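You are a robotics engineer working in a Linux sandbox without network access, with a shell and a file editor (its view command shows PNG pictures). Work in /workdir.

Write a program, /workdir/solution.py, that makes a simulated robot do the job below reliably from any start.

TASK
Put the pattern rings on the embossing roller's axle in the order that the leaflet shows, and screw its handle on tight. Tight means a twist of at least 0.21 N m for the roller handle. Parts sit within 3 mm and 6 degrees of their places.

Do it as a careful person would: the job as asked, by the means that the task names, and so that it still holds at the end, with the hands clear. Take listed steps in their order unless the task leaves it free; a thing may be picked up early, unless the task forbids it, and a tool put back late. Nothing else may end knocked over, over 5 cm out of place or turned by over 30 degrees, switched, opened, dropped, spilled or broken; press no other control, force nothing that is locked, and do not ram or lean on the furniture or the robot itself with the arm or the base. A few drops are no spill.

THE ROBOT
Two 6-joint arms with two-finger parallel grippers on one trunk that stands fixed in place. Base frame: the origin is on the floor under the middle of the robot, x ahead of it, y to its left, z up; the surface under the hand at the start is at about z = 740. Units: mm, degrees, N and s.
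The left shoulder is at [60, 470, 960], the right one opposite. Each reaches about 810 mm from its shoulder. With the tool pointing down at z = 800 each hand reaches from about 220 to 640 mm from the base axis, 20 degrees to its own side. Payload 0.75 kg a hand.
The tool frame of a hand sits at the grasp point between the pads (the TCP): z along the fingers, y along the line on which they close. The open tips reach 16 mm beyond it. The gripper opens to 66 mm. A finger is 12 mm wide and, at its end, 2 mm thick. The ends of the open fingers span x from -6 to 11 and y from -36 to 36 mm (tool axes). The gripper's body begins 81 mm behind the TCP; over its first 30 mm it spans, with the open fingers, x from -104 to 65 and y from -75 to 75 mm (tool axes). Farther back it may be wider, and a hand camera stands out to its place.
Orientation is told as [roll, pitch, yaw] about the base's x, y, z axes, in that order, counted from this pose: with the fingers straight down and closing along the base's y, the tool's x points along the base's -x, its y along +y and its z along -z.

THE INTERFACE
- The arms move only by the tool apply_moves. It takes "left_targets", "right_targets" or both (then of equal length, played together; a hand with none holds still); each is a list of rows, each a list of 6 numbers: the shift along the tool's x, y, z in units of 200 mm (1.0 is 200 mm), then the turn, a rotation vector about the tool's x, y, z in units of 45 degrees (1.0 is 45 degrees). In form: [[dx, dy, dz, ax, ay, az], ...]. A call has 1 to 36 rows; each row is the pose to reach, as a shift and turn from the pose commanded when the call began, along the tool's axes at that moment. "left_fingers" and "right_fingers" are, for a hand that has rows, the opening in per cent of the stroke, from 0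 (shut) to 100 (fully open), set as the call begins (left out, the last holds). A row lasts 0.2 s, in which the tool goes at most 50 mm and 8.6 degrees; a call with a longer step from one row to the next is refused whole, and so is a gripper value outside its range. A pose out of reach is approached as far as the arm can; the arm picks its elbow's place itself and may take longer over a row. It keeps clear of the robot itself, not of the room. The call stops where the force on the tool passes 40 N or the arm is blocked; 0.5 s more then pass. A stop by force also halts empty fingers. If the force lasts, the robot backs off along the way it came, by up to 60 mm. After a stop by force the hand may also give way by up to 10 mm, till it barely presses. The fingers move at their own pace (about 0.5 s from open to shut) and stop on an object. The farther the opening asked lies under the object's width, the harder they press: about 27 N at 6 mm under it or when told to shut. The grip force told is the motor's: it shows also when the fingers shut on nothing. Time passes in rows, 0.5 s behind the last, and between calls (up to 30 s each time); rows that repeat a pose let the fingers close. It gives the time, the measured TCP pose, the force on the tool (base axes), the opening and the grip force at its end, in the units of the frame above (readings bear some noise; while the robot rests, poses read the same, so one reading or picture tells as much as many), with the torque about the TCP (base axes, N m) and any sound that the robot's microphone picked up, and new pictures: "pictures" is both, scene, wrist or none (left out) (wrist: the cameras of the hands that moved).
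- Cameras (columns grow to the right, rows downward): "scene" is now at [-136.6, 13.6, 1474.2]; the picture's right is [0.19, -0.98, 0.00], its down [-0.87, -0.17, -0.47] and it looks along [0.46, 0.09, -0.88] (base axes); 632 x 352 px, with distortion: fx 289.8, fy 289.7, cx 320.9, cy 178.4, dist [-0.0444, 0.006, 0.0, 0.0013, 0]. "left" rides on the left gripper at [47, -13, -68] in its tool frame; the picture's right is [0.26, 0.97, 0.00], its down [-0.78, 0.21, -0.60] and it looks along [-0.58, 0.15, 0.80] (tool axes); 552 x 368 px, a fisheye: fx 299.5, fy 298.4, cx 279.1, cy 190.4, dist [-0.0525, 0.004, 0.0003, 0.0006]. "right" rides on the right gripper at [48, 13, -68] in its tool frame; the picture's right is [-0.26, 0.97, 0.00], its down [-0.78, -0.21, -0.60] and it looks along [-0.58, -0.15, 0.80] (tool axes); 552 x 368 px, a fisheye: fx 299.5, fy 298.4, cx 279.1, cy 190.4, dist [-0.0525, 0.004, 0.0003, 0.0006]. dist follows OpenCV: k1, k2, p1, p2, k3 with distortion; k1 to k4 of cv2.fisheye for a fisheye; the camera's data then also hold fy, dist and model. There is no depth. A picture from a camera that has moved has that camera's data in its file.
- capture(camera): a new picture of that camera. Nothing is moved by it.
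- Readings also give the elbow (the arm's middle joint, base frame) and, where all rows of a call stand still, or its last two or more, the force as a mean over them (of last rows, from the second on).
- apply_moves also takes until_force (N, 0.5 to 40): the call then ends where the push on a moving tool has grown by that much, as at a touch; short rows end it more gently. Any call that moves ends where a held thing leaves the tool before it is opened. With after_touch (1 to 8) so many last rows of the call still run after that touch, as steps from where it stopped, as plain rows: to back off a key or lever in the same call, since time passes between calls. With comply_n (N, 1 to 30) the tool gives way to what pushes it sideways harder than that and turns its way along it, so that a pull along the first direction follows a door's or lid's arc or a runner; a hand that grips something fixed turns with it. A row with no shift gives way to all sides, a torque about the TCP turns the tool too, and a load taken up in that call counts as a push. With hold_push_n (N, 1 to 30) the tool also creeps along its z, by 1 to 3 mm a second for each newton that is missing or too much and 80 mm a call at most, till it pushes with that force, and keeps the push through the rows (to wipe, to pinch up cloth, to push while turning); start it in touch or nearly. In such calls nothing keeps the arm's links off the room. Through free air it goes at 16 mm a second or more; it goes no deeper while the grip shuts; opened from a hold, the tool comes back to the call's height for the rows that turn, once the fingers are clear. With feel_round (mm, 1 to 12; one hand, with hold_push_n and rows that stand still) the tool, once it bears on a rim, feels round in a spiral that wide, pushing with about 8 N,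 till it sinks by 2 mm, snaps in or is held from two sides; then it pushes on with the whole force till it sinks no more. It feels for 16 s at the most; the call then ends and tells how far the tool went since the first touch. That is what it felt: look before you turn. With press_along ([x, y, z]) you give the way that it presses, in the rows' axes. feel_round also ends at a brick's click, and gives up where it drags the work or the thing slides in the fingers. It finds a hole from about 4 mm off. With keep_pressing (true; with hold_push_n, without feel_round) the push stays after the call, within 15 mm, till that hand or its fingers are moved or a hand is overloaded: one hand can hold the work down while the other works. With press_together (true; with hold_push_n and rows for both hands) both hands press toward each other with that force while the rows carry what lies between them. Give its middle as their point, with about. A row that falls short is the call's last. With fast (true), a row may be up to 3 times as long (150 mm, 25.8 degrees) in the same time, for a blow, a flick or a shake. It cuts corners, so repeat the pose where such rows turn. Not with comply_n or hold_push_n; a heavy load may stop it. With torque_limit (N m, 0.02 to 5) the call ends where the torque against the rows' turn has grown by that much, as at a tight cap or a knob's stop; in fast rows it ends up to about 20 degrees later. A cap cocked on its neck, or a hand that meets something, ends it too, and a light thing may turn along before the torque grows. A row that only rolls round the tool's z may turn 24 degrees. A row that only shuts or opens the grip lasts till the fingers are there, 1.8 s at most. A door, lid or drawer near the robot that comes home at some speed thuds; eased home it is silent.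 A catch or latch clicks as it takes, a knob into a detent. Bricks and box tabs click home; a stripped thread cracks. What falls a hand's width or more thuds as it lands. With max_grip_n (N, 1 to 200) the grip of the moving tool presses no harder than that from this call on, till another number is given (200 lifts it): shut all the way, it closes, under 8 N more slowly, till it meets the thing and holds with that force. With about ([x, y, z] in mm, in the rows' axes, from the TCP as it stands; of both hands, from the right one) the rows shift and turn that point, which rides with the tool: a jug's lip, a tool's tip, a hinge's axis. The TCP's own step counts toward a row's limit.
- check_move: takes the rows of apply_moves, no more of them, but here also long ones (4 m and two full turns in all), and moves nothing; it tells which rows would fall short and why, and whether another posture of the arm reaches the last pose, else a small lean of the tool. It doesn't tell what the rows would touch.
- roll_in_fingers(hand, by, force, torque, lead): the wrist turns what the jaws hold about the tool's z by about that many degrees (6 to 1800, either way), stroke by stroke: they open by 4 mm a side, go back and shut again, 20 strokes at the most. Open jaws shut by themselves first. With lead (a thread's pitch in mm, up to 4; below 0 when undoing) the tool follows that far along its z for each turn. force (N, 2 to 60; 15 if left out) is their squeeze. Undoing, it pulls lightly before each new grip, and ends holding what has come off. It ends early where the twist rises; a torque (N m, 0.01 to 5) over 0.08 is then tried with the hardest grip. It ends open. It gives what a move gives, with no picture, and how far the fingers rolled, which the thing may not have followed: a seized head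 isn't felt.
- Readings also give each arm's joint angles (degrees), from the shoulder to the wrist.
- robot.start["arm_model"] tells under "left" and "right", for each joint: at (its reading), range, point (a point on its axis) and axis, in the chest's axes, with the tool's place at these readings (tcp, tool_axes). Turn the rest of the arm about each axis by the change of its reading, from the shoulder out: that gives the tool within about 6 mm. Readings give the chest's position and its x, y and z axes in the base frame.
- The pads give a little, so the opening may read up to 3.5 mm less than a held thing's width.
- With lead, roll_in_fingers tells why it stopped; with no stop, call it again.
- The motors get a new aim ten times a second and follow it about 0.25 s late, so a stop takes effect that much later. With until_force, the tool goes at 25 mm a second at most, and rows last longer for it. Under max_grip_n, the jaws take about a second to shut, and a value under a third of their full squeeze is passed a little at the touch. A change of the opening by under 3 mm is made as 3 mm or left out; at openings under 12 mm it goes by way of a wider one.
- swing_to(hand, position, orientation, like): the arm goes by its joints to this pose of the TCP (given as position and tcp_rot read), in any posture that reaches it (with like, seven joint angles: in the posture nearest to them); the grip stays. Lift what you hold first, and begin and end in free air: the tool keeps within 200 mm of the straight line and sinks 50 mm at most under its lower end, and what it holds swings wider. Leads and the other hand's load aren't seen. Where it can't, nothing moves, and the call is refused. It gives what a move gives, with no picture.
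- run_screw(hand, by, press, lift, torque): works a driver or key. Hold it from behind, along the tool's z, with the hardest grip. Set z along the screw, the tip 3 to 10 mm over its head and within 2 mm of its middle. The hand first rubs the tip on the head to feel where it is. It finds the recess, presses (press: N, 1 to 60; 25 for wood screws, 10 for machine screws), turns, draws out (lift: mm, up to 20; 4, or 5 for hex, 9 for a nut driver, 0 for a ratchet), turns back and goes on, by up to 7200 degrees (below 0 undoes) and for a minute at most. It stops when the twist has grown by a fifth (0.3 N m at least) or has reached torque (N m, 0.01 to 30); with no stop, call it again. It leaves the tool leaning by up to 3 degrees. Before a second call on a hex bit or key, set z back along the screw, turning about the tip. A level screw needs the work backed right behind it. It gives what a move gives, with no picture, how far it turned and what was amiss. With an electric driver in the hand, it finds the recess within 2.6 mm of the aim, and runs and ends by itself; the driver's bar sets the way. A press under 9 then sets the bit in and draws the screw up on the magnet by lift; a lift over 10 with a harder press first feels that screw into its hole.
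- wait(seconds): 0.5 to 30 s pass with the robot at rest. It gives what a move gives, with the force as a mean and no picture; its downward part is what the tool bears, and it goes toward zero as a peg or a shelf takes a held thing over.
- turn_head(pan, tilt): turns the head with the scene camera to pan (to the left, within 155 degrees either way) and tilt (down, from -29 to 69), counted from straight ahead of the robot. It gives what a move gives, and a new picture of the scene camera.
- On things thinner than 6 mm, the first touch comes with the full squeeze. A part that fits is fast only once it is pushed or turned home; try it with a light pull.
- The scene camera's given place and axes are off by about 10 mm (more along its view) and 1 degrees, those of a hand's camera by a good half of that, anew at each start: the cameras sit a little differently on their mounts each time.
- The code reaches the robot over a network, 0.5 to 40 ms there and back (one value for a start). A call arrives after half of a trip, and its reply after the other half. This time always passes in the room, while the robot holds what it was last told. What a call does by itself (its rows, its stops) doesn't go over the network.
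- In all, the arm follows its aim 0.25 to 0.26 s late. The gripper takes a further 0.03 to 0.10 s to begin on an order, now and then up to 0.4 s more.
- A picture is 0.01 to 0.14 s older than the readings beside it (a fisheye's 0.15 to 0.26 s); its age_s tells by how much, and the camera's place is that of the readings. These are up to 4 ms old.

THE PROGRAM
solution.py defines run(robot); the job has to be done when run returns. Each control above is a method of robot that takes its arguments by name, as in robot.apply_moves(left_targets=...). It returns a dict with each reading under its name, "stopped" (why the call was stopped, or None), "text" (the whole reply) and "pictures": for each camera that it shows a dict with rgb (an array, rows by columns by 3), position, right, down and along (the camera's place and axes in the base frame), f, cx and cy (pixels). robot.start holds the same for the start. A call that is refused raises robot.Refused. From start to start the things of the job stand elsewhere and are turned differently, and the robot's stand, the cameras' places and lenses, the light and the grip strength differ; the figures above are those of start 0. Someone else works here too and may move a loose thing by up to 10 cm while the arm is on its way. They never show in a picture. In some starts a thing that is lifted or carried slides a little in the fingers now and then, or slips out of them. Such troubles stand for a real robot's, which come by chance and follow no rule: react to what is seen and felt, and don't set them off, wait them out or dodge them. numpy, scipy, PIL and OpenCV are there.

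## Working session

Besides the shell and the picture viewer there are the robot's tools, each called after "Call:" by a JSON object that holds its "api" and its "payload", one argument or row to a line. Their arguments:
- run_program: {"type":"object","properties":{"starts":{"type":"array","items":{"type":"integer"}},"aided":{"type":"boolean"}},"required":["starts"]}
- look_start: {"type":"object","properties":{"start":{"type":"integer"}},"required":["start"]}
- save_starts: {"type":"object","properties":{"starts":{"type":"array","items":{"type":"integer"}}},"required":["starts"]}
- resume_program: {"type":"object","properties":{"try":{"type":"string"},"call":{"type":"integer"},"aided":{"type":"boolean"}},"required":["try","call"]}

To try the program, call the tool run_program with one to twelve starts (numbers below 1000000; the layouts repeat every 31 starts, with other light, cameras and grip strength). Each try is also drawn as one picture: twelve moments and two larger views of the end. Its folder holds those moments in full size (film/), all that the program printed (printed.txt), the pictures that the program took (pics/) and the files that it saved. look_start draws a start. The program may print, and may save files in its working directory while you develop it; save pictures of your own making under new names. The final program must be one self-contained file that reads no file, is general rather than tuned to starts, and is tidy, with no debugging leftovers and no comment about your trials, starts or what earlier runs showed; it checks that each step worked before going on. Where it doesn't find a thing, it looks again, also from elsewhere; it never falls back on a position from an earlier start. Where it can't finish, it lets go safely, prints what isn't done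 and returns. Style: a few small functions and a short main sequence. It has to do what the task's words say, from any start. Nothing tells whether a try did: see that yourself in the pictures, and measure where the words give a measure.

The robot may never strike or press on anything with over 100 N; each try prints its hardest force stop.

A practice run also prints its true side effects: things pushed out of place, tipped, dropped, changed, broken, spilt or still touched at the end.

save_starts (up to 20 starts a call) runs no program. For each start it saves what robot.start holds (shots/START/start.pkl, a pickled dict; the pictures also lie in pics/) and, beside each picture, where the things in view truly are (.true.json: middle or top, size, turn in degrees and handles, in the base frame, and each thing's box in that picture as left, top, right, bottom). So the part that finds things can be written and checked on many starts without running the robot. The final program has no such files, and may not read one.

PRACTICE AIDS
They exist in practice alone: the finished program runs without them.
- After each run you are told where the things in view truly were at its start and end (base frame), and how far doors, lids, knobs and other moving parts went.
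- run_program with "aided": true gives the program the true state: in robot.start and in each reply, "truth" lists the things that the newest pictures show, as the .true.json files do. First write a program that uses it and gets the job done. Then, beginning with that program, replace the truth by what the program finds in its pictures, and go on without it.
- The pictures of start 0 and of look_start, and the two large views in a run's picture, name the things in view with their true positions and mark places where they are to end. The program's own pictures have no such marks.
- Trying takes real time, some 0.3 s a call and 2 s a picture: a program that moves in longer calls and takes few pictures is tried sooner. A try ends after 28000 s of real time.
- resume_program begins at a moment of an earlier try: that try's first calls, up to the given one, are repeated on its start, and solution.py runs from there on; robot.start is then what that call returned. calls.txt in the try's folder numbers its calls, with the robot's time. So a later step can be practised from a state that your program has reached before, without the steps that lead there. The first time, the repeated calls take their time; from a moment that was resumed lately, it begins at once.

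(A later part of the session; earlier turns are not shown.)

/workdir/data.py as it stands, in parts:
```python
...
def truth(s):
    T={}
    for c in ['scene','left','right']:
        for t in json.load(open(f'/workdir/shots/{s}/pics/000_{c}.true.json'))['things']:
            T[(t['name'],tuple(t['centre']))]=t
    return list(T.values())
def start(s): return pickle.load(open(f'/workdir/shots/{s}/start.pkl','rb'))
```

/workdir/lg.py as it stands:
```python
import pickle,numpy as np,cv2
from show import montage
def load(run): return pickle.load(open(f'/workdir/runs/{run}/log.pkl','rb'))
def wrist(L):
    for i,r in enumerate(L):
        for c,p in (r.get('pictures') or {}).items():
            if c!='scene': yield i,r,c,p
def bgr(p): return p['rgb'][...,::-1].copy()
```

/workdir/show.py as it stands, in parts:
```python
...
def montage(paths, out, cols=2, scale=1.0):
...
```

View /workdir/v/a.png

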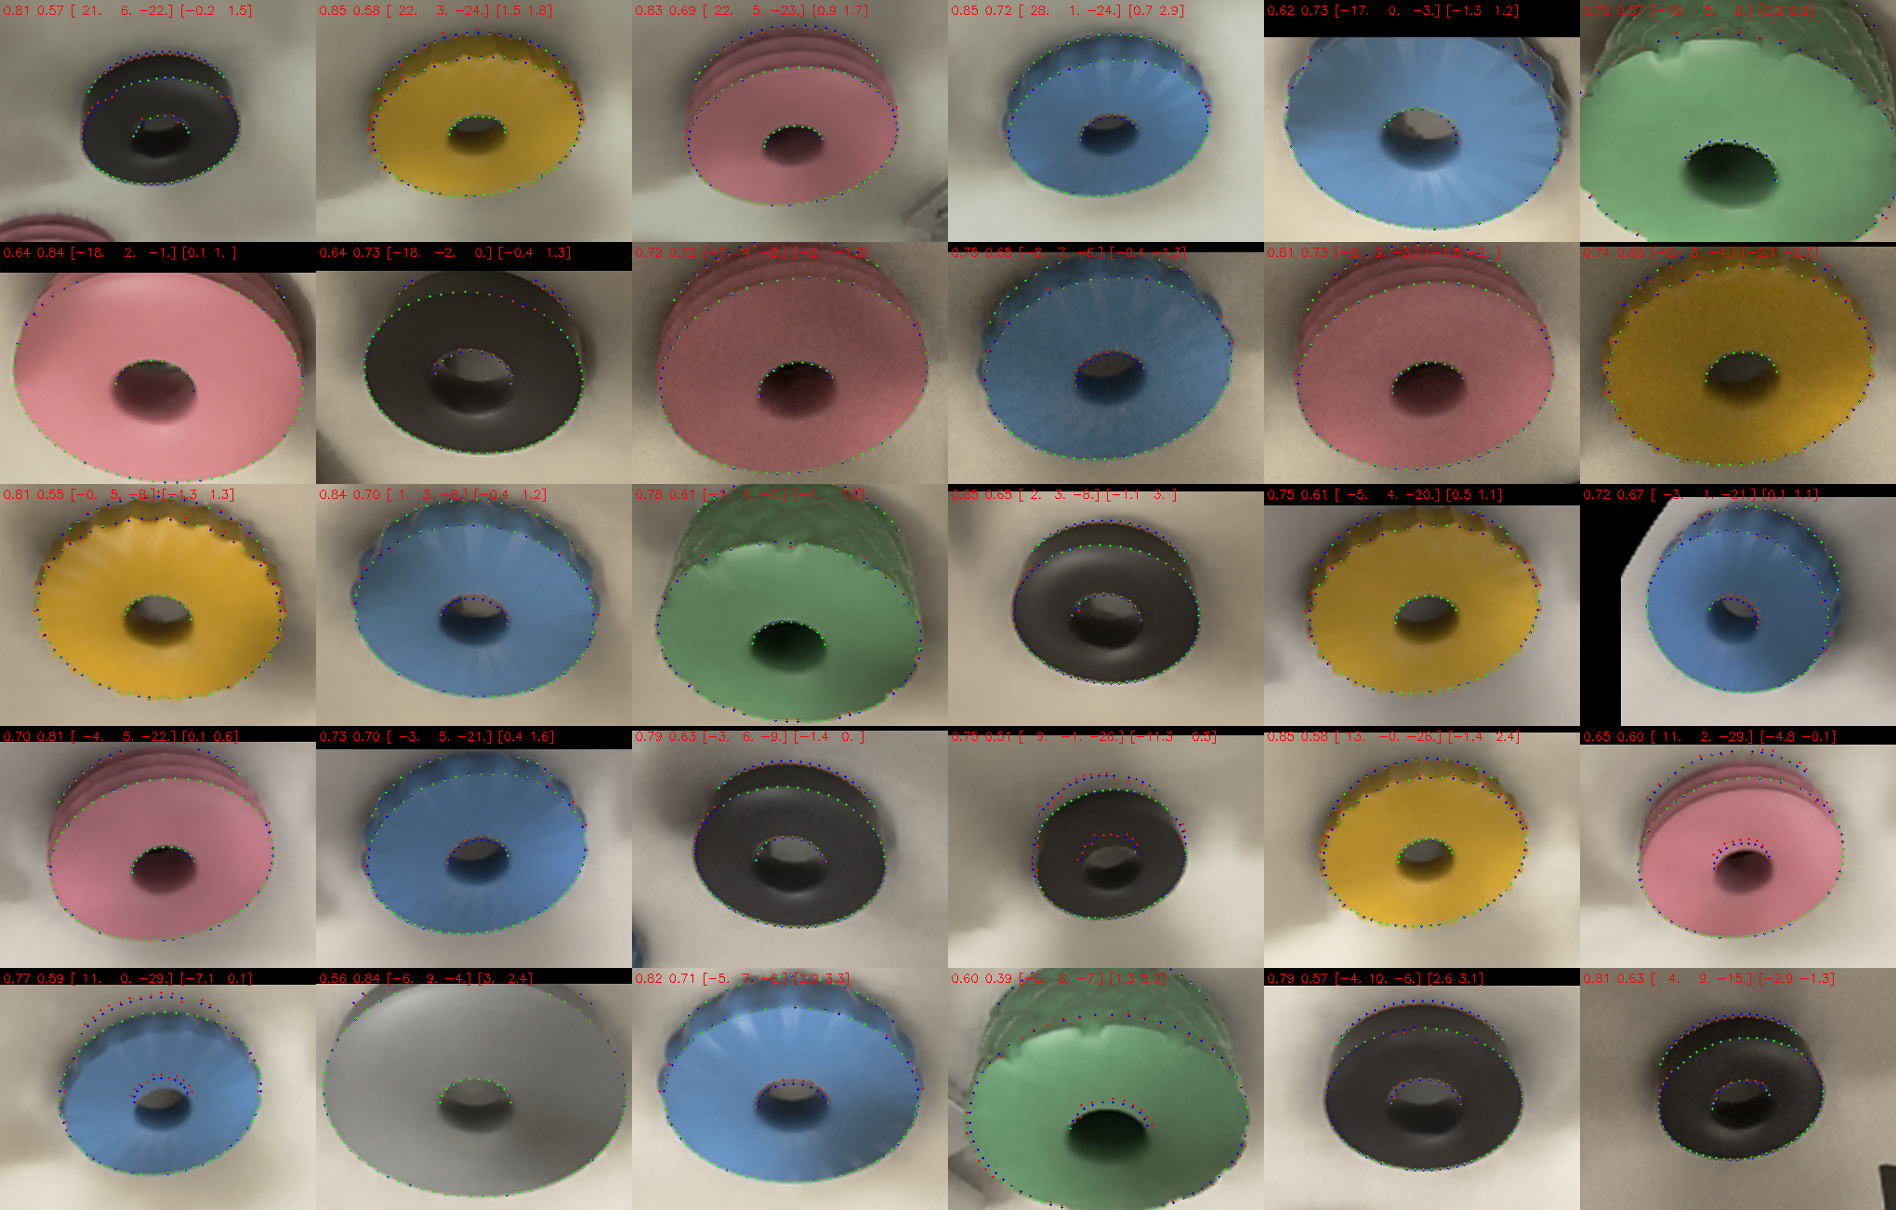

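```bash
cd /workdir && ls && cat lib0.py kin.py vis1.py an3.py
```

```text
an1.py
an2.py
an3.py
data.py
e1.py
e2.py
e3.py
kin.py
lg.py
lib0.py
pics
runs
shots
show.py
solution.py
start0
v
vis0.py
vis1.py
import numpy as np, cv2, pickle, json, time
from scipy.spatial.transform import Rotation as Rot
R0=np.diag([-1.,1,-1])
def rot(rpy): return Rot.from_euler('xyz',rpy,degrees=True).as_matrix()@R0
def rpy(R): return Rot.from_matrix(R@R0).as_euler('xyz',degrees=True)
np.set_printoptions(precision=2,suppress=True,linewidth=200)
LOG=[]
class Arm:
    def __init__(s,robot,side):
        s.robot,s.side=robot,side
        s.read(robot.start); s.cp=s.p.copy(); s.cR=s.R.copy()
    def read(s,r):
        s.r=r
        s.p=np.array(r[s.side+'_position'],float); s.R=rot(r[s.side+'_tcp_rot'])
        s.f=np.array(r[s.side+'_wrist_force']); s.w=r[s.side+'_gripper_width']
        s.q=np.array(r[s.side+'_joint angles'])
    def rows(s,p,R,step=40,astep=8):
        d=s.cR.T@(np.array(p,float)-s.cp); a=Rot.from_matrix(s.cR.T@R).as_rotvec(degrees=True)
        n=int(max(1,np.ceil(np.linalg.norm(d)/step),np.ceil(np.linalg.norm(a)/astep)))
        return [list(np.r_[d/200,a/45]*(k+1)/n) for k in range(n)]
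    def go(s,p,R=None,fingers=None,step=40,hold=0,**kw):
        R=s.cR if R is None else R
        rows=s.rows(p,R,step); rows+= [rows[-1]]*hold
        a={s.side+'_targets':rows}
        if fingers is not None: a[s.side+'_fingers']=fingers
        r=s.robot.apply_moves(**a,**kw); s.read(r)
        s.cp=np.array(p,float); s.cR=R
        if r['stopped']: print(s.side,'cmd',s.cp,rpy(R),'got',s.p,rpy(s.R),'f',s.f,'w',s.w,'q',s.q,r['stopped'])
        LOG.append(r)
        return r
def dump():
    pickle.dump(LOG,open('log.pkl','wb'))
import numpy as np
from scipy.spatial.transform import Rotation as Rot
def turn(axis,deg): return Rot.from_rotvec(np.asarray(axis,float)*deg,degrees=True).as_matrix()
X,Y,Z=np.eye(3)
CT=np.array([[0,0,1.],[0,1,0],[-1,0,0]])
def fk(q,s):
    """q six joints, s=+1 right, -1 left"""
    R=turn(Z,s*q[0])@turn(Y,q[1]); p=np.array([60,-470.*s,959.8])+R@[60,0,300]
    R=R@turn(Y,q[2]-90); p=p+R@[300,0,0]
    R=R@turn(X,s*q[3])@turn(Y,q[4])@turn(X,s*q[5]); p=p+R@[199.7,0,0]
    return p,R@CT
def ik(p,R,s):
    w=p-199.7*R[:,2]-[60,-470.*s,959.8]
    h=np.degrees(np.arctan2(w[1],w[0])); d=np.linalg.norm(w); a=np.hypot(60,300)
    c=(d*d-a*a-300**2)/(2*a*300)
    if abs(c)>1: return None
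    e=np.arccos(c); off=np.arctan2(60,300)
    up=np.arctan2(np.hypot(w[0],w[1]),w[2])-np.arctan2(300*np.sin(e),a+300*np.cos(e))
    q2=np.degrees(up-off); q3=np.degrees(e+off)
    M=(turn(Z,h)@turn(Y,q2+q3-90)).T@R@CT.T
    a4,a5,a6=Rot.from_matrix(M).as_euler('XYX',degrees=True)
    if abs(a4)>90: a4-=180*np.sign(a4); a6-=180*np.sign(a6); a5=-a5
    return np.array([s*h,q2,q3,s*a4,a5,s*a6])
import numpy as np, cv2
from scipy.spatial.transform import Rotation
from scipy import ndimage
TABLE=740.
UP=np.array([0,0,1.])
RINGS={'grey':(28.,9.),'black':(18.,10.),'yellow':(24.3,9.),'pink':(24.,15.),'blue':(24.2,10.),'green':(23.8,22.)}
NAME={'guide':'grey','spacer':'black','fluted':'yellow','ribbed':'pink','beaded':'blue','quilted':'green'}
def spin(v): return Rotation.from_rotvec(v,degrees=True).as_matrix()
def unit(v): return v/(np.linalg.norm(v,axis=-1,keepdims=True)+1e-12)
class View:
    def __init__(s,pic,place=None,axes=None):
        s.pic=pic; s.rgb=pic['rgb'].astype(np.float32)
        s.place=np.array(pic['position'],float) if place is None else place
        s.axes=Rotation.from_matrix(np.array([pic['right'],pic['down'],pic['along']]).T).as_matrix() if axes is None else axes
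        s.log=cv2.GaussianBlur(np.log(s.rgb+25),(0,0),.7)
    def pixels(s,P):
        x,y,z=np.moveaxis((P-s.place)@s.axes,-1,0); p=s.pic; k=p['dist']; r=np.hypot(x,y)+1e-9
        t=np.arctan2(r,z) if p['model']=='fisheye' else r/np.maximum(z,1e-3)
        g=t*(1+k[0]*t**2+k[1]*t**4+(k[2]*t**6+k[3]*t**8 if p['model']=='fisheye' else 0))/r
        return np.stack([p['f']*g*x+p['cx'],p['fy']*g*y+p['cy']],-1)
    def sample(s,im,uv):
        uv=uv.astype(np.float32); return cv2.remap(im,uv[...,0],uv[...,1],cv2.INTER_LINEAR,borderMode=cv2.BORDER_REPLICATE)
    def inside(s,uv,m=2):
        h,w=s.rgb.shape[:2]; return (uv[...,0]>m)&(uv[...,0]<w-1-m)&(uv[...,1]>m)&(uv[...,1]<h-1-m)
def circle(c,axis,r,n=64):
    a=unit(np.cross(axis,[0.3,1,0.1])); b=np.cross(axis,a); t=np.linspace(0,2*np.pi,n,endpoint=False)[:,None]
    out=np.cos(t)*a+np.sin(t)*b
    return c+r*out,np.cross(axis,out),out
def ring_outline(view,kind,c,axis):
    r,h=RINGS[kind]
    top,T,out=circle(c+axis*h/2,axis,r); near=np.sum((view.place-top)*out,1)>.15*np.linalg.norm(view.place-c)
    hole,Th,oh=circle(c+axis*h/2,axis,6.5,24)
    return np.r_[top,top-axis*h,hole],np.r_[T,T,Th],np.r_[np.ones(len(top),bool),near,oh@(view.place-c)>0]
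def fit(view,outline,x,sigma,widths=(5,3,2,2),dbg=None):
    x0=np.array(x,float); x=x0.copy(); sigma=np.array(sigma,float)
    for w in widths:
        P,T,use=outline(x); uv=view.pixels(P); t=unit(view.pixels(P+.2*T)-uv); n=t[:,::-1]*[1,-1]
        use=use&view.inside(uv,w+1)
        s=np.arange(-w-1,w+1.1,.5)
        prof=np.mean([view.sample(view.log,uv[:,None]+s[:,None]*n[:,None]+d*t[:,None]) for d in(-1.5,0,1.5)],0)
        d=prof[:,2:]-prof[:,:-2]; g=np.sqrt(np.sum(d**2,2)+4*np.sum((d-d.mean(2,keepdims=True))**2,2)); s=s[1:-1]
        peak=(g[:,1:-1]>=g[:,2:])&(g[:,1:-1]>=g[:,:-2])
        k=1+np.argmax(peak*np.minimum(g[:,1:-1],.1+.2*g[:,1:-1])*np.exp(-.5*(s[1:-1]/w)**2),1); i=np.arange(len(k))
        a,b,c=g[i,k-1],g[i,k],g[i,k+1]; off=s[k]+.25*np.clip((a-c)/(a-2*b+c-1e-9),-2,2)
        q=use*peak[i,k-1]*b**2/(b**2+.035**2)
        J=np.stack([np.sum((view.pixels(outline(x+e)[0])-uv)*n,1)/.05 for e in np.eye(len(x))*.05],1)
        dx=np.zeros(len(x))
        for sc in (w,w/2,w/3,w/3):
            W=q/(1+((off-J@dx)/max(sc,.7))**2)
            H=J.T@(W[:,None]*J)+np.diag(sigma**-2); dx=np.linalg.solve(H,J.T@(W*off)+(x0-x)/sigma**2)
        x=x+dx
    if dbg is not None:
        for u,nn,o,ww,us in zip(uv,n,off,W,use):
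            if us: dbg.append((u,u+nn*o,ww))
    return x,W.sum()/max(use.sum(),1),use.sum()
def fit_ring(view,kind,c,axis=UP,sig=(20,20,20,4,4),dbg=None):
    a=unit(np.cross(axis,[0.3,1,0.1])); b=np.cross(axis,a)
    ax=lambda x:spin(a*x[3]+b*x[4])@axis
    x,q,n=fit(view,lambda x:ring_outline(view,kind,x[:3],ax(x)),np.r_[c,0,0],sig,dbg=dbg)
    return x[:3],ax(x),q
def plan(view,centre,half,z,step):
    gx,gy=np.meshgrid(np.arange(-half[0],half[0]+.1,step),np.arange(-half[1],half[1]+.1,step),indexing='ij')
    P=np.stack([gx+centre[0],gy+centre[1],gx*0+z],-1); uv=view.pixels(P)
    return P,view.sample(view.log,uv),view.inside(uv)
def round_scores(im,ok,radii):
    im=im+1.5*(im-im.mean(2,keepdims=True)); im=cv2.GaussianBlur(im,(0,0),.8)
    g=np.gradient(im,axis=0)+1j*np.gradient(im,axis=1)
    Z=(g**2).sum(2)/((abs(g)**2).sum(2)+.04**2)*ok; out=[]
    for r in radii:
        n=int(r+3); k=np.add.outer(np.arange(-n,n+1),1j*np.arange(-n,n+1)); w=np.exp(-.5*((abs(k)-r)/.8)**2); K=w/w.sum()*(k/(abs(k)+1e-9))**2
        out.append(cv2.filter2D(Z.real,-1,K.real,borderType=0)+cv2.filter2D(Z.imag,-1,K.imag,borderType=0))
    return np.array(out)
def near_ring(view,kind,c,half=40):
    r,h=RINGS[kind]; step=max(1.,np.linalg.norm(c-view.place)/200)
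    P,im,ok=plan(view,c,(half+35,half+35),TABLE+h,step); sc=np.exp(np.linspace(-.24,.24,13))
    S=round_scores(im,ok,r*sc/step); S[:,np.linalg.norm(P[...,:2]-c[:2],axis=2)>half]=0
    k,i,j=np.unravel_index(S.argmax(),S.shape)
    return view.place+(P[i,j]-view.place)/sc[k]-UP*h/2,S.max()
def draw(view,dbg,z=3):
    im=cv2.resize(view.pic['rgb'][...,::-1],None,fx=z,fy=z,interpolation=cv2.INTER_CUBIC)
    for u,e,w in dbg:
        cv2.circle(im,tuple(((u+.5)*z).astype(int)),1,(255,0,0),-1); cv2.circle(im,tuple(((e+.5)*z).astype(int)),1,(0,int(255*min(w,1)),int(255*(1-min(w,1)))),-1)
    return im
def match(view,centre,frame,half,step,outlines):
    """scores of outlines (placed about centre) slid over the plane centre + frame[:2]"""
    ks=[]
    for P,T,use in outlines:
        hit=lambda Q:((view.place-centre+(Q-view.place)*(((centre-view.place)@frame[2])/((Q-view.place)@frame[2]))[:,None])@frame[:2].T/step)@[1,1j]
        a=hit(P[use]); t=hit(P[use]+.2*T[use])-a; ks.append((a,-(t/abs(t))**2))
    n=int(max(max(abs(a.real).max(),abs(a.imag).max()) for a,_ in ks))+4
    gi,gj=np.meshgrid(*[np.arange(-int(h/step)-n,int(h/step)+n+1)*step for h in half],indexing='ij')
    P=centre+gi[...,None]*frame[0]+gj[...,None]*frame[1]; uv=view.pixels(P)
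    im=view.sample(view.log,uv); im=cv2.GaussianBlur(im+1.5*(im-im.mean(2,keepdims=True)),(0,0),.7)
    g=np.gradient(im,axis=0)+1j*np.gradient(im,axis=1)
    Z=(g**2).sum(2)/((abs(g)**2).sum(2)+.04**2)*view.inside(uv)
    Z=cv2.GaussianBlur(np.dstack([Z.real,Z.imag]).astype(np.float32),(0,0),.7); S=[]
    for a,o in ks:
        K=np.zeros((2*n+1,2*n+1),complex); np.add.at(K,(np.round(a.real).astype(int)+n,np.round(a.imag).astype(int)+n),o/len(o))
        S.append((cv2.filter2D(Z[...,0],-1,K.real)+cv2.filter2D(Z[...,1],-1,K.imag))[n:-n,n:-n])
    return P[n:-n,n:-n],np.array(S)
def near_ring(view,kind,c,half=40,axis=UP,tilts=(-5,0,5),zoom=.24):
    d=c-view.place; step=max(.8,np.linalg.norm(d)/180); side=unit(np.cross(axis,d))
    V=[(k,spin(side*t)@axis) for k in np.exp(np.arange(-zoom,zoom+.01,.04)) for t in tilts]
    P,S=match(view,c,np.array([side,np.cross(axis,side),axis]),(half,half),step,[ring_outline(view,kind,view.place+d*k,a) for k,a in V])
    v,i,j=np.unravel_index(S.argmax(),S.shape)
    return view.place+(P[i,j]-view.place)*V[v][0],V[v][1],S.max()
from lg import *; from vis1 import *; from kin import *; from lib0 import rot,rpy
import sys
ALL={}; ims=[]
for run in sys.argv[1:]:
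    L=load(run); rings=[t for t in L[0]['truth'] if t['name'].endswith(' ring')]
    for i,r,c,p in wrist(L):
        v=View(p)
        for t in rings:
            if run.endswith('16') and t['centre'][:2]==[403,-269] and i>16: continue
            kind=NAME[t['name'].split()[0]]; c0=np.r_[t['centre'][:2],740+RINGS[kind][1]/2]
            d=np.linalg.norm(c0-v.place)
            if d>380 or ((c0-v.place)@v.axes)[2]<20 or not v.inside(v.pixels(c0),15): continue
            if (v.place[2]-750)/d<.3: continue
            c1,a1,s=near_ring(v,kind,c0,35)
            dbg=[]; c2,ax,q=fit_ring(v,kind,c1,a1,dbg=dbg)
            if q>.6 and s>.4: ALL.setdefault((run,c),[]).append((i,r,p,kind,c0,(c2-v.place)@v.axes,ax@v.axes,q,s))
            if d<135:
                im=draw(v,dbg,2); u=(v.pixels(c2)*2).astype(int); im=cv2.copyMakeBorder(im,300,300,300,300,0)[u[1]+300-130:u[1]+300+130,u[0]+300-170:u[0]+300+170].copy()
                cv2.putText(im,f'{s:.2f} {q:.2f} {(c2-c0).round()} {np.degrees(ax[:2]).round(1)}',(3,15),0,.42,(0,0,255),1); ims.append(im)
pickle.dump(ALL,open('v/obs.pkl','wb')); print(len(ims),{k:len(v) for k,v in ALL.items()})
montage(ims[:30],'v/a.png',6,.93)
```

```bash
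cd /workdir && cat e3.py lg.py data.py show.py; ls runs; python3 -c "
import data,json
t=data.truth(0)
print(json.dumps(t)[:3000])
s=data.start(0)
print(s.keys()); print(s['arm_model'])
"
```

```text
SH={'left':np.array([60,470.]),'right':np.array([60,-470.])}
def lean(side,xy,tilt,dh=0):
    d=np.array(xy[:2])-SH[side]
    return rot([0,-tilt,np.degrees(np.arctan2(d[1],d[0]))+dh])
def run(robot):
    L=Arm(robot,'left'); Rr=Arm(robot,'right')
    things=robot.start['truth']; LOG.append(robot.start)
    for A,y in((Rr,-400),(L,400)):
        p=np.array([300,y,1050.]); R=lean(A.side,p,0)
        r=robot.swing_to(hand=A.side,position=list(p),orientation=list(rpy(R))); A.read(r); A.cp=p; A.cR=R
    r=robot.turn_head(pan=0,tilt=52); LOG.append(r)
    ax=np.array([t for t in things if t['name']=='roller axle'][0]['centre']); top=np.r_[ax[:2],942]
    for A,y in((Rr,-400),(L,400)):
        sg=np.sign(y); n=0
        for t in things:
            c=np.array(t['centre'])
            if not t['name'].endswith(' ring') or (c[1]-ax[1])*sg<40 or np.linalg.norm(c[:2]-SH[A.side])>670: continue
            n+=1
            if n>4: break
            R=lean(A.side,c,30)
            A.go(np.r_[c[:2],900],R)
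            A.go(np.r_[c[:2],850],R,pictures='wrist')
            A.go(np.r_[c[:2],790],R,pictures='wrist')
            A.go(np.r_[c[:2],900],R)
        if np.linalg.norm(ax[:2]-SH[A.side])<668:
            A.go(np.r_[A.cp[:2],1000],A.cR)
            R=lean(A.side,ax,33); hd=np.r_[(ax[:2]-SH[A.side])/np.linalg.norm(ax[:2]-SH[A.side]),0]
            A.go(top-hd*110+[0,0,50],R,pictures='wrist')
            A.go(top-hd*50+[0,0,40],R,pictures='wrist')
            A.go(top+[0,0,30],R,pictures='wrist')
            A.go(top-hd*110+[0,0,50],R)
        p=np.array([300,y,1050.]); A.go(p,lean(A.side,p,0))
    dump()
import pickle,numpy as np,cv2
from show import montage
def load(run): return pickle.load(open(f'/workdir/runs/{run}/log.pkl','rb'))
def wrist(L):
    for i,r in enumerate(L):
        for c,p in (r.get('pictures') or {}).items():
            if c!='scene': yield i,r,c,p
def bgr(p): return p['rgb'][...,::-1].copy()
import json,pickle,numpy as np
def truth(s):
    T={}
    for c in ['scene','left','right']:
        for t in json.load(open(f'/workdir/shots/{s}/pics/000_{c}.true.json'))['things']:
            T[(t['name'],tuple(t['centre']))]=t
    return list(T.values())
def start(s): return pickle.load(open(f'/workdir/shots/{s}/start.pkl','rb'))
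import sys, cv2, numpy as np
def montage(paths, out, cols=2, scale=1.0):
    ims=[cv2.imread(p) if isinstance(p,str) else p for p in paths]
    ims=[cv2.resize(i,None,fx=scale,fy=scale,interpolation=cv2.INTER_CUBIC) for i in ims]
    h=max(i.shape[0] for i in ims); w=max(i.shape[1] for i in ims)
    rows=(len(ims)+cols-1)//cols
    M=np.zeros((rows*h,cols*w,3),np.uint8)
    for k,i in enumerate(ims):
        r,c=divmod(k,cols); M[r*h:r*h+i.shape[0],c*w:c*w+i.shape[1]]=i
    cv2.imwrite(out,M)
if __name__=='__main__':
    montage(sys.argv[4:],sys.argv[1],int(sys.argv[2]),float(sys.argv[3]))
002_start1
004_start1
005_start10
006_start12
006_start13
006_start16
006_start29
006_start5
006_start6
007_start12
007_start13
007_start16
007_start5
007_start6
[{"name": "guide ring", "centre": [248.0, -30.0, 744.0], "size": [56.0, 56.0, 9.0], "yaw": 56.0, "tilt": 0, "foot_top_z": [740.0, 749.0], "box": [370, -23, 415, 18]}, {"name": "spacer ring", "centre": [493.0, -83.0, 745.0], "size": [36.0, 36.0, 10.0], "yaw": -19.0, "tilt": 0, "foot_top_z": [740.0, 750.0]}, {"name": "fluted ring", "centre": [280.0, 200.0, 744.0], "size": [50.0, 50.0, 9.0], "yaw": 54.0, "tilt": 0, "foot_top_z": [740.0, 749.0], "box": [485, -6, 521, 35]}, {"name": "ribbed ring", "centre": [394.0, -234.0, 747.0], "size": [48.0, 48.0, 15.0], "yaw": -13.0, "tilt": 0, "foot_top_z": [740.0, 755.0], "box": [272, 92, 303, 122]}, {"name": "beaded ring", "centre": [385.0, 174.0, 745.0], "size": [50.0, 50.0, 10.0], "yaw": -168.0, "tilt": 0, "foot_top_z": [740.0, 750.0], "box": [483, 50, 511, 84]}, {"name": "quilted ring", "centre": [467.0, 38.0, 751.0], "size": [48.0, 48.0, 22.0], "yaw": -54.0, "tilt": 0, "foot_top_z": [740.0, 762.0], "box": [429, 100, 459, 132]}, {"name": "beaded ring", "centre": [361.0, -345.0, 745.0], "size":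 [50.0, 50.0, 10.0], "yaw": -17.0, "tilt": 0, "foot_top_z": [740.0, 750.0], "box": [200, 90, 231, 121]}, {"name": "ribbed ring", "centre": [376.0, -95.0, 747.0], "size": [48.0, 48.0, 15.0], "yaw": 56.0, "tilt": 0, "foot_top_z": [740.0, 755.0], "box": [353, 62, 385, 94]}, {"name": "fluted ring", "centre": [568.0, -341.0, 744.0], "size": [50.0, 50.0, 9.0], "yaw": -38.0, "tilt": 0, "foot_top_z": [740.0, 749.0], "box": [244, 189, 270, 212]}, {"name": "spacer ring", "centre": [350.0, 88.0, 745.0], "size": [36.0, 36.0, 10.0], "yaw": 90.0, "tilt": 0, "foot_top_z": [740.0, 750.0], "box": [450, 38, 474, 65]}, {"name": "guide ring", "centre": [471.0, -151.0, 744.0], "size": [56.0, 56.0, 9.0], "yaw": -90.0, "tilt": 0, "foot_top_z": [740.0, 749.0], "box": [329, 120, 363, 151]}, {"name": "roller handle", "centre": [684.0, -276.0, 754.0], "size": [28.0, 28.0, 54.0], "yaw": 156.0, "tilt": 92, "foot_top_z": [739.0, 768.0], "box": [294, 225, 311, 252]}, {"name": "roller axle", "centre": [440.0, -40.0, 845.0], "size": [28.0, 28.0, 194.0], "yaw": -90.0, "tilt": 0, "foot_top_z": [748.0, 942.0], "box": [403, 106, 428, 129]}, {"name": "leaflet", "centre": [665.0, -2.0, 873.0], "size": [420.0, 193.0, 265.0], "yaw": -91.0, "tilt": 0, "foot_top_z": [740.0, 1005.0], "box": [317, 137, 511, 349]}, {"name": "short pillar", "centre": [396.0, 410.0, 796.0], "size": [17.0, 17.0, 77.0], "yaw": -90.0, "tilt": 0, "foot_top_z": [758.0, 835.0], "box": [570, 70, 587, 88]}, {"name": "long pillar", "centre": [448.0, 410.0, 802.0], "size": [20.0, 20.0, 105.0], "yaw": -90.0, "tilt": 0, "foot_top_z": [750.0, 855.0], "box": [568, 92, 585, 110]}]
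dict_keys(['stopped', 'text', 'clock', 'left_position', 'left_tcp_rot', 'left_wrist_force', 'left_moment', 'left_gripper_width', 'left_grip_force', 'left_joint angles', 'left_elbow', 'right_position', 'right_tcp_rot', 'right_wrist_force', 'right_moment', 'right_gripper_width', 'right_grip_force', 'right_joint angles', 'right_elbow', 'chest position', 'chest axes', 'head pan, tilt', 'pictures', 'arm_model'])
{'left': {'at': [57.15, 42.9, 0.0, 34.84, 0.0, 103.33, 56.79], 'range': [[-175.0, 175.0], [-104.0, 70.0], [0.0, 0.0], [2.0, 178.0], [-175.0, 175.0], [-105.0, 126.0], [-175.0, 175.0]], 'point': [[60.0, 470.0, -48.0], [60.0, 470.0, 0.0], [60.0, 470.0, 0.0], [194.4, 261.8, 179.2], [300.5, 97.6, 221.7], [353.5, 15.5, 242.9], [352.4, 17.2, 138.2]], 'axis': [[0.0, 0.0, -1.0], [0.8401, 0.5425, 0.0], [0.0, 0.0, 0.0], [0.8401, 0.5425, 0.0], [-0.5301, 0.8209, -0.2123], [0.8401, 0.5424, 0.0], [0.0102, -0.0158, 0.9998]], 'slides': [False, False, False, False, False, False, False], 'tcp': [351.5, 18.7, 43.2], 'tool_axes': [[-0.9999, 0.0054, 0.0095], [0.0056, 0.9999, 0.0157], [-0.0094, 0.0158, -0.9998]]}, 'right': {'at': [49.17, -1.93, 0.0, 80.83, -0.02, 101.87, 48.95], 'range': [[-175.0, 175.0], [-104.0, 70.0], [0.0, 0.0], [2.0, 178.0], [-175.0, 175.0], [-105.0, 126.0], [-175.0, 175.0]], 'point': [[60.0, -470.0, -48.1], [60.0, -470.0, 0.0], [60.0, -470.0, 0.0], [92.3, -432.6, 301.8], [220.6, -284.1, 340.3], [284.8, -209.8, 359.6], [283.9, -210.9, 254.9]], 'axis': [[0.0, 0.0, 1.0], [-0.7567, 0.6538, 0.0], [0.0, 0.0, 0.0], [-0.7567, 0.6538, 0.0], [0.6415, 0.7425, 0.1925], [-0.7567, 0.6538, -0.0003], [-0.0085, -0.0103, -0.9999]], 'slides': [False, False, False, False, False, False, False], 'tcp': [283.2, -211.9, 159.9], 'tool_axes': [[-1.0, -0.003, 0.0078], [-0.0031, 0.9999, -0.0102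], [-0.0077, -0.0103, -0.9999]]}}
```

View /workdir/start0/pics/000_scene.png

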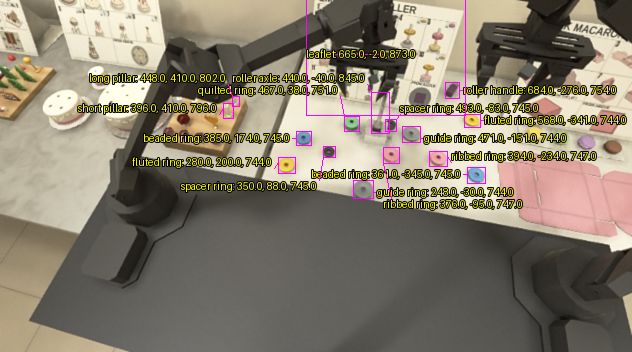

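```bash
cd /workdir && python3 -c "
from lg import *
L=load('007_start5')
ims=[bgr(p) for i,r,c,p in wrist(L)]
print(len(ims))
sc=[bgr(r['pictures']['scene']) for r in L if 'scene' in (r.get('pictures') or {})]
montage([sc[-1]]+ims[2:6]+ims[-4:],'v/a.png',3,1)
"
```

```text
24
```

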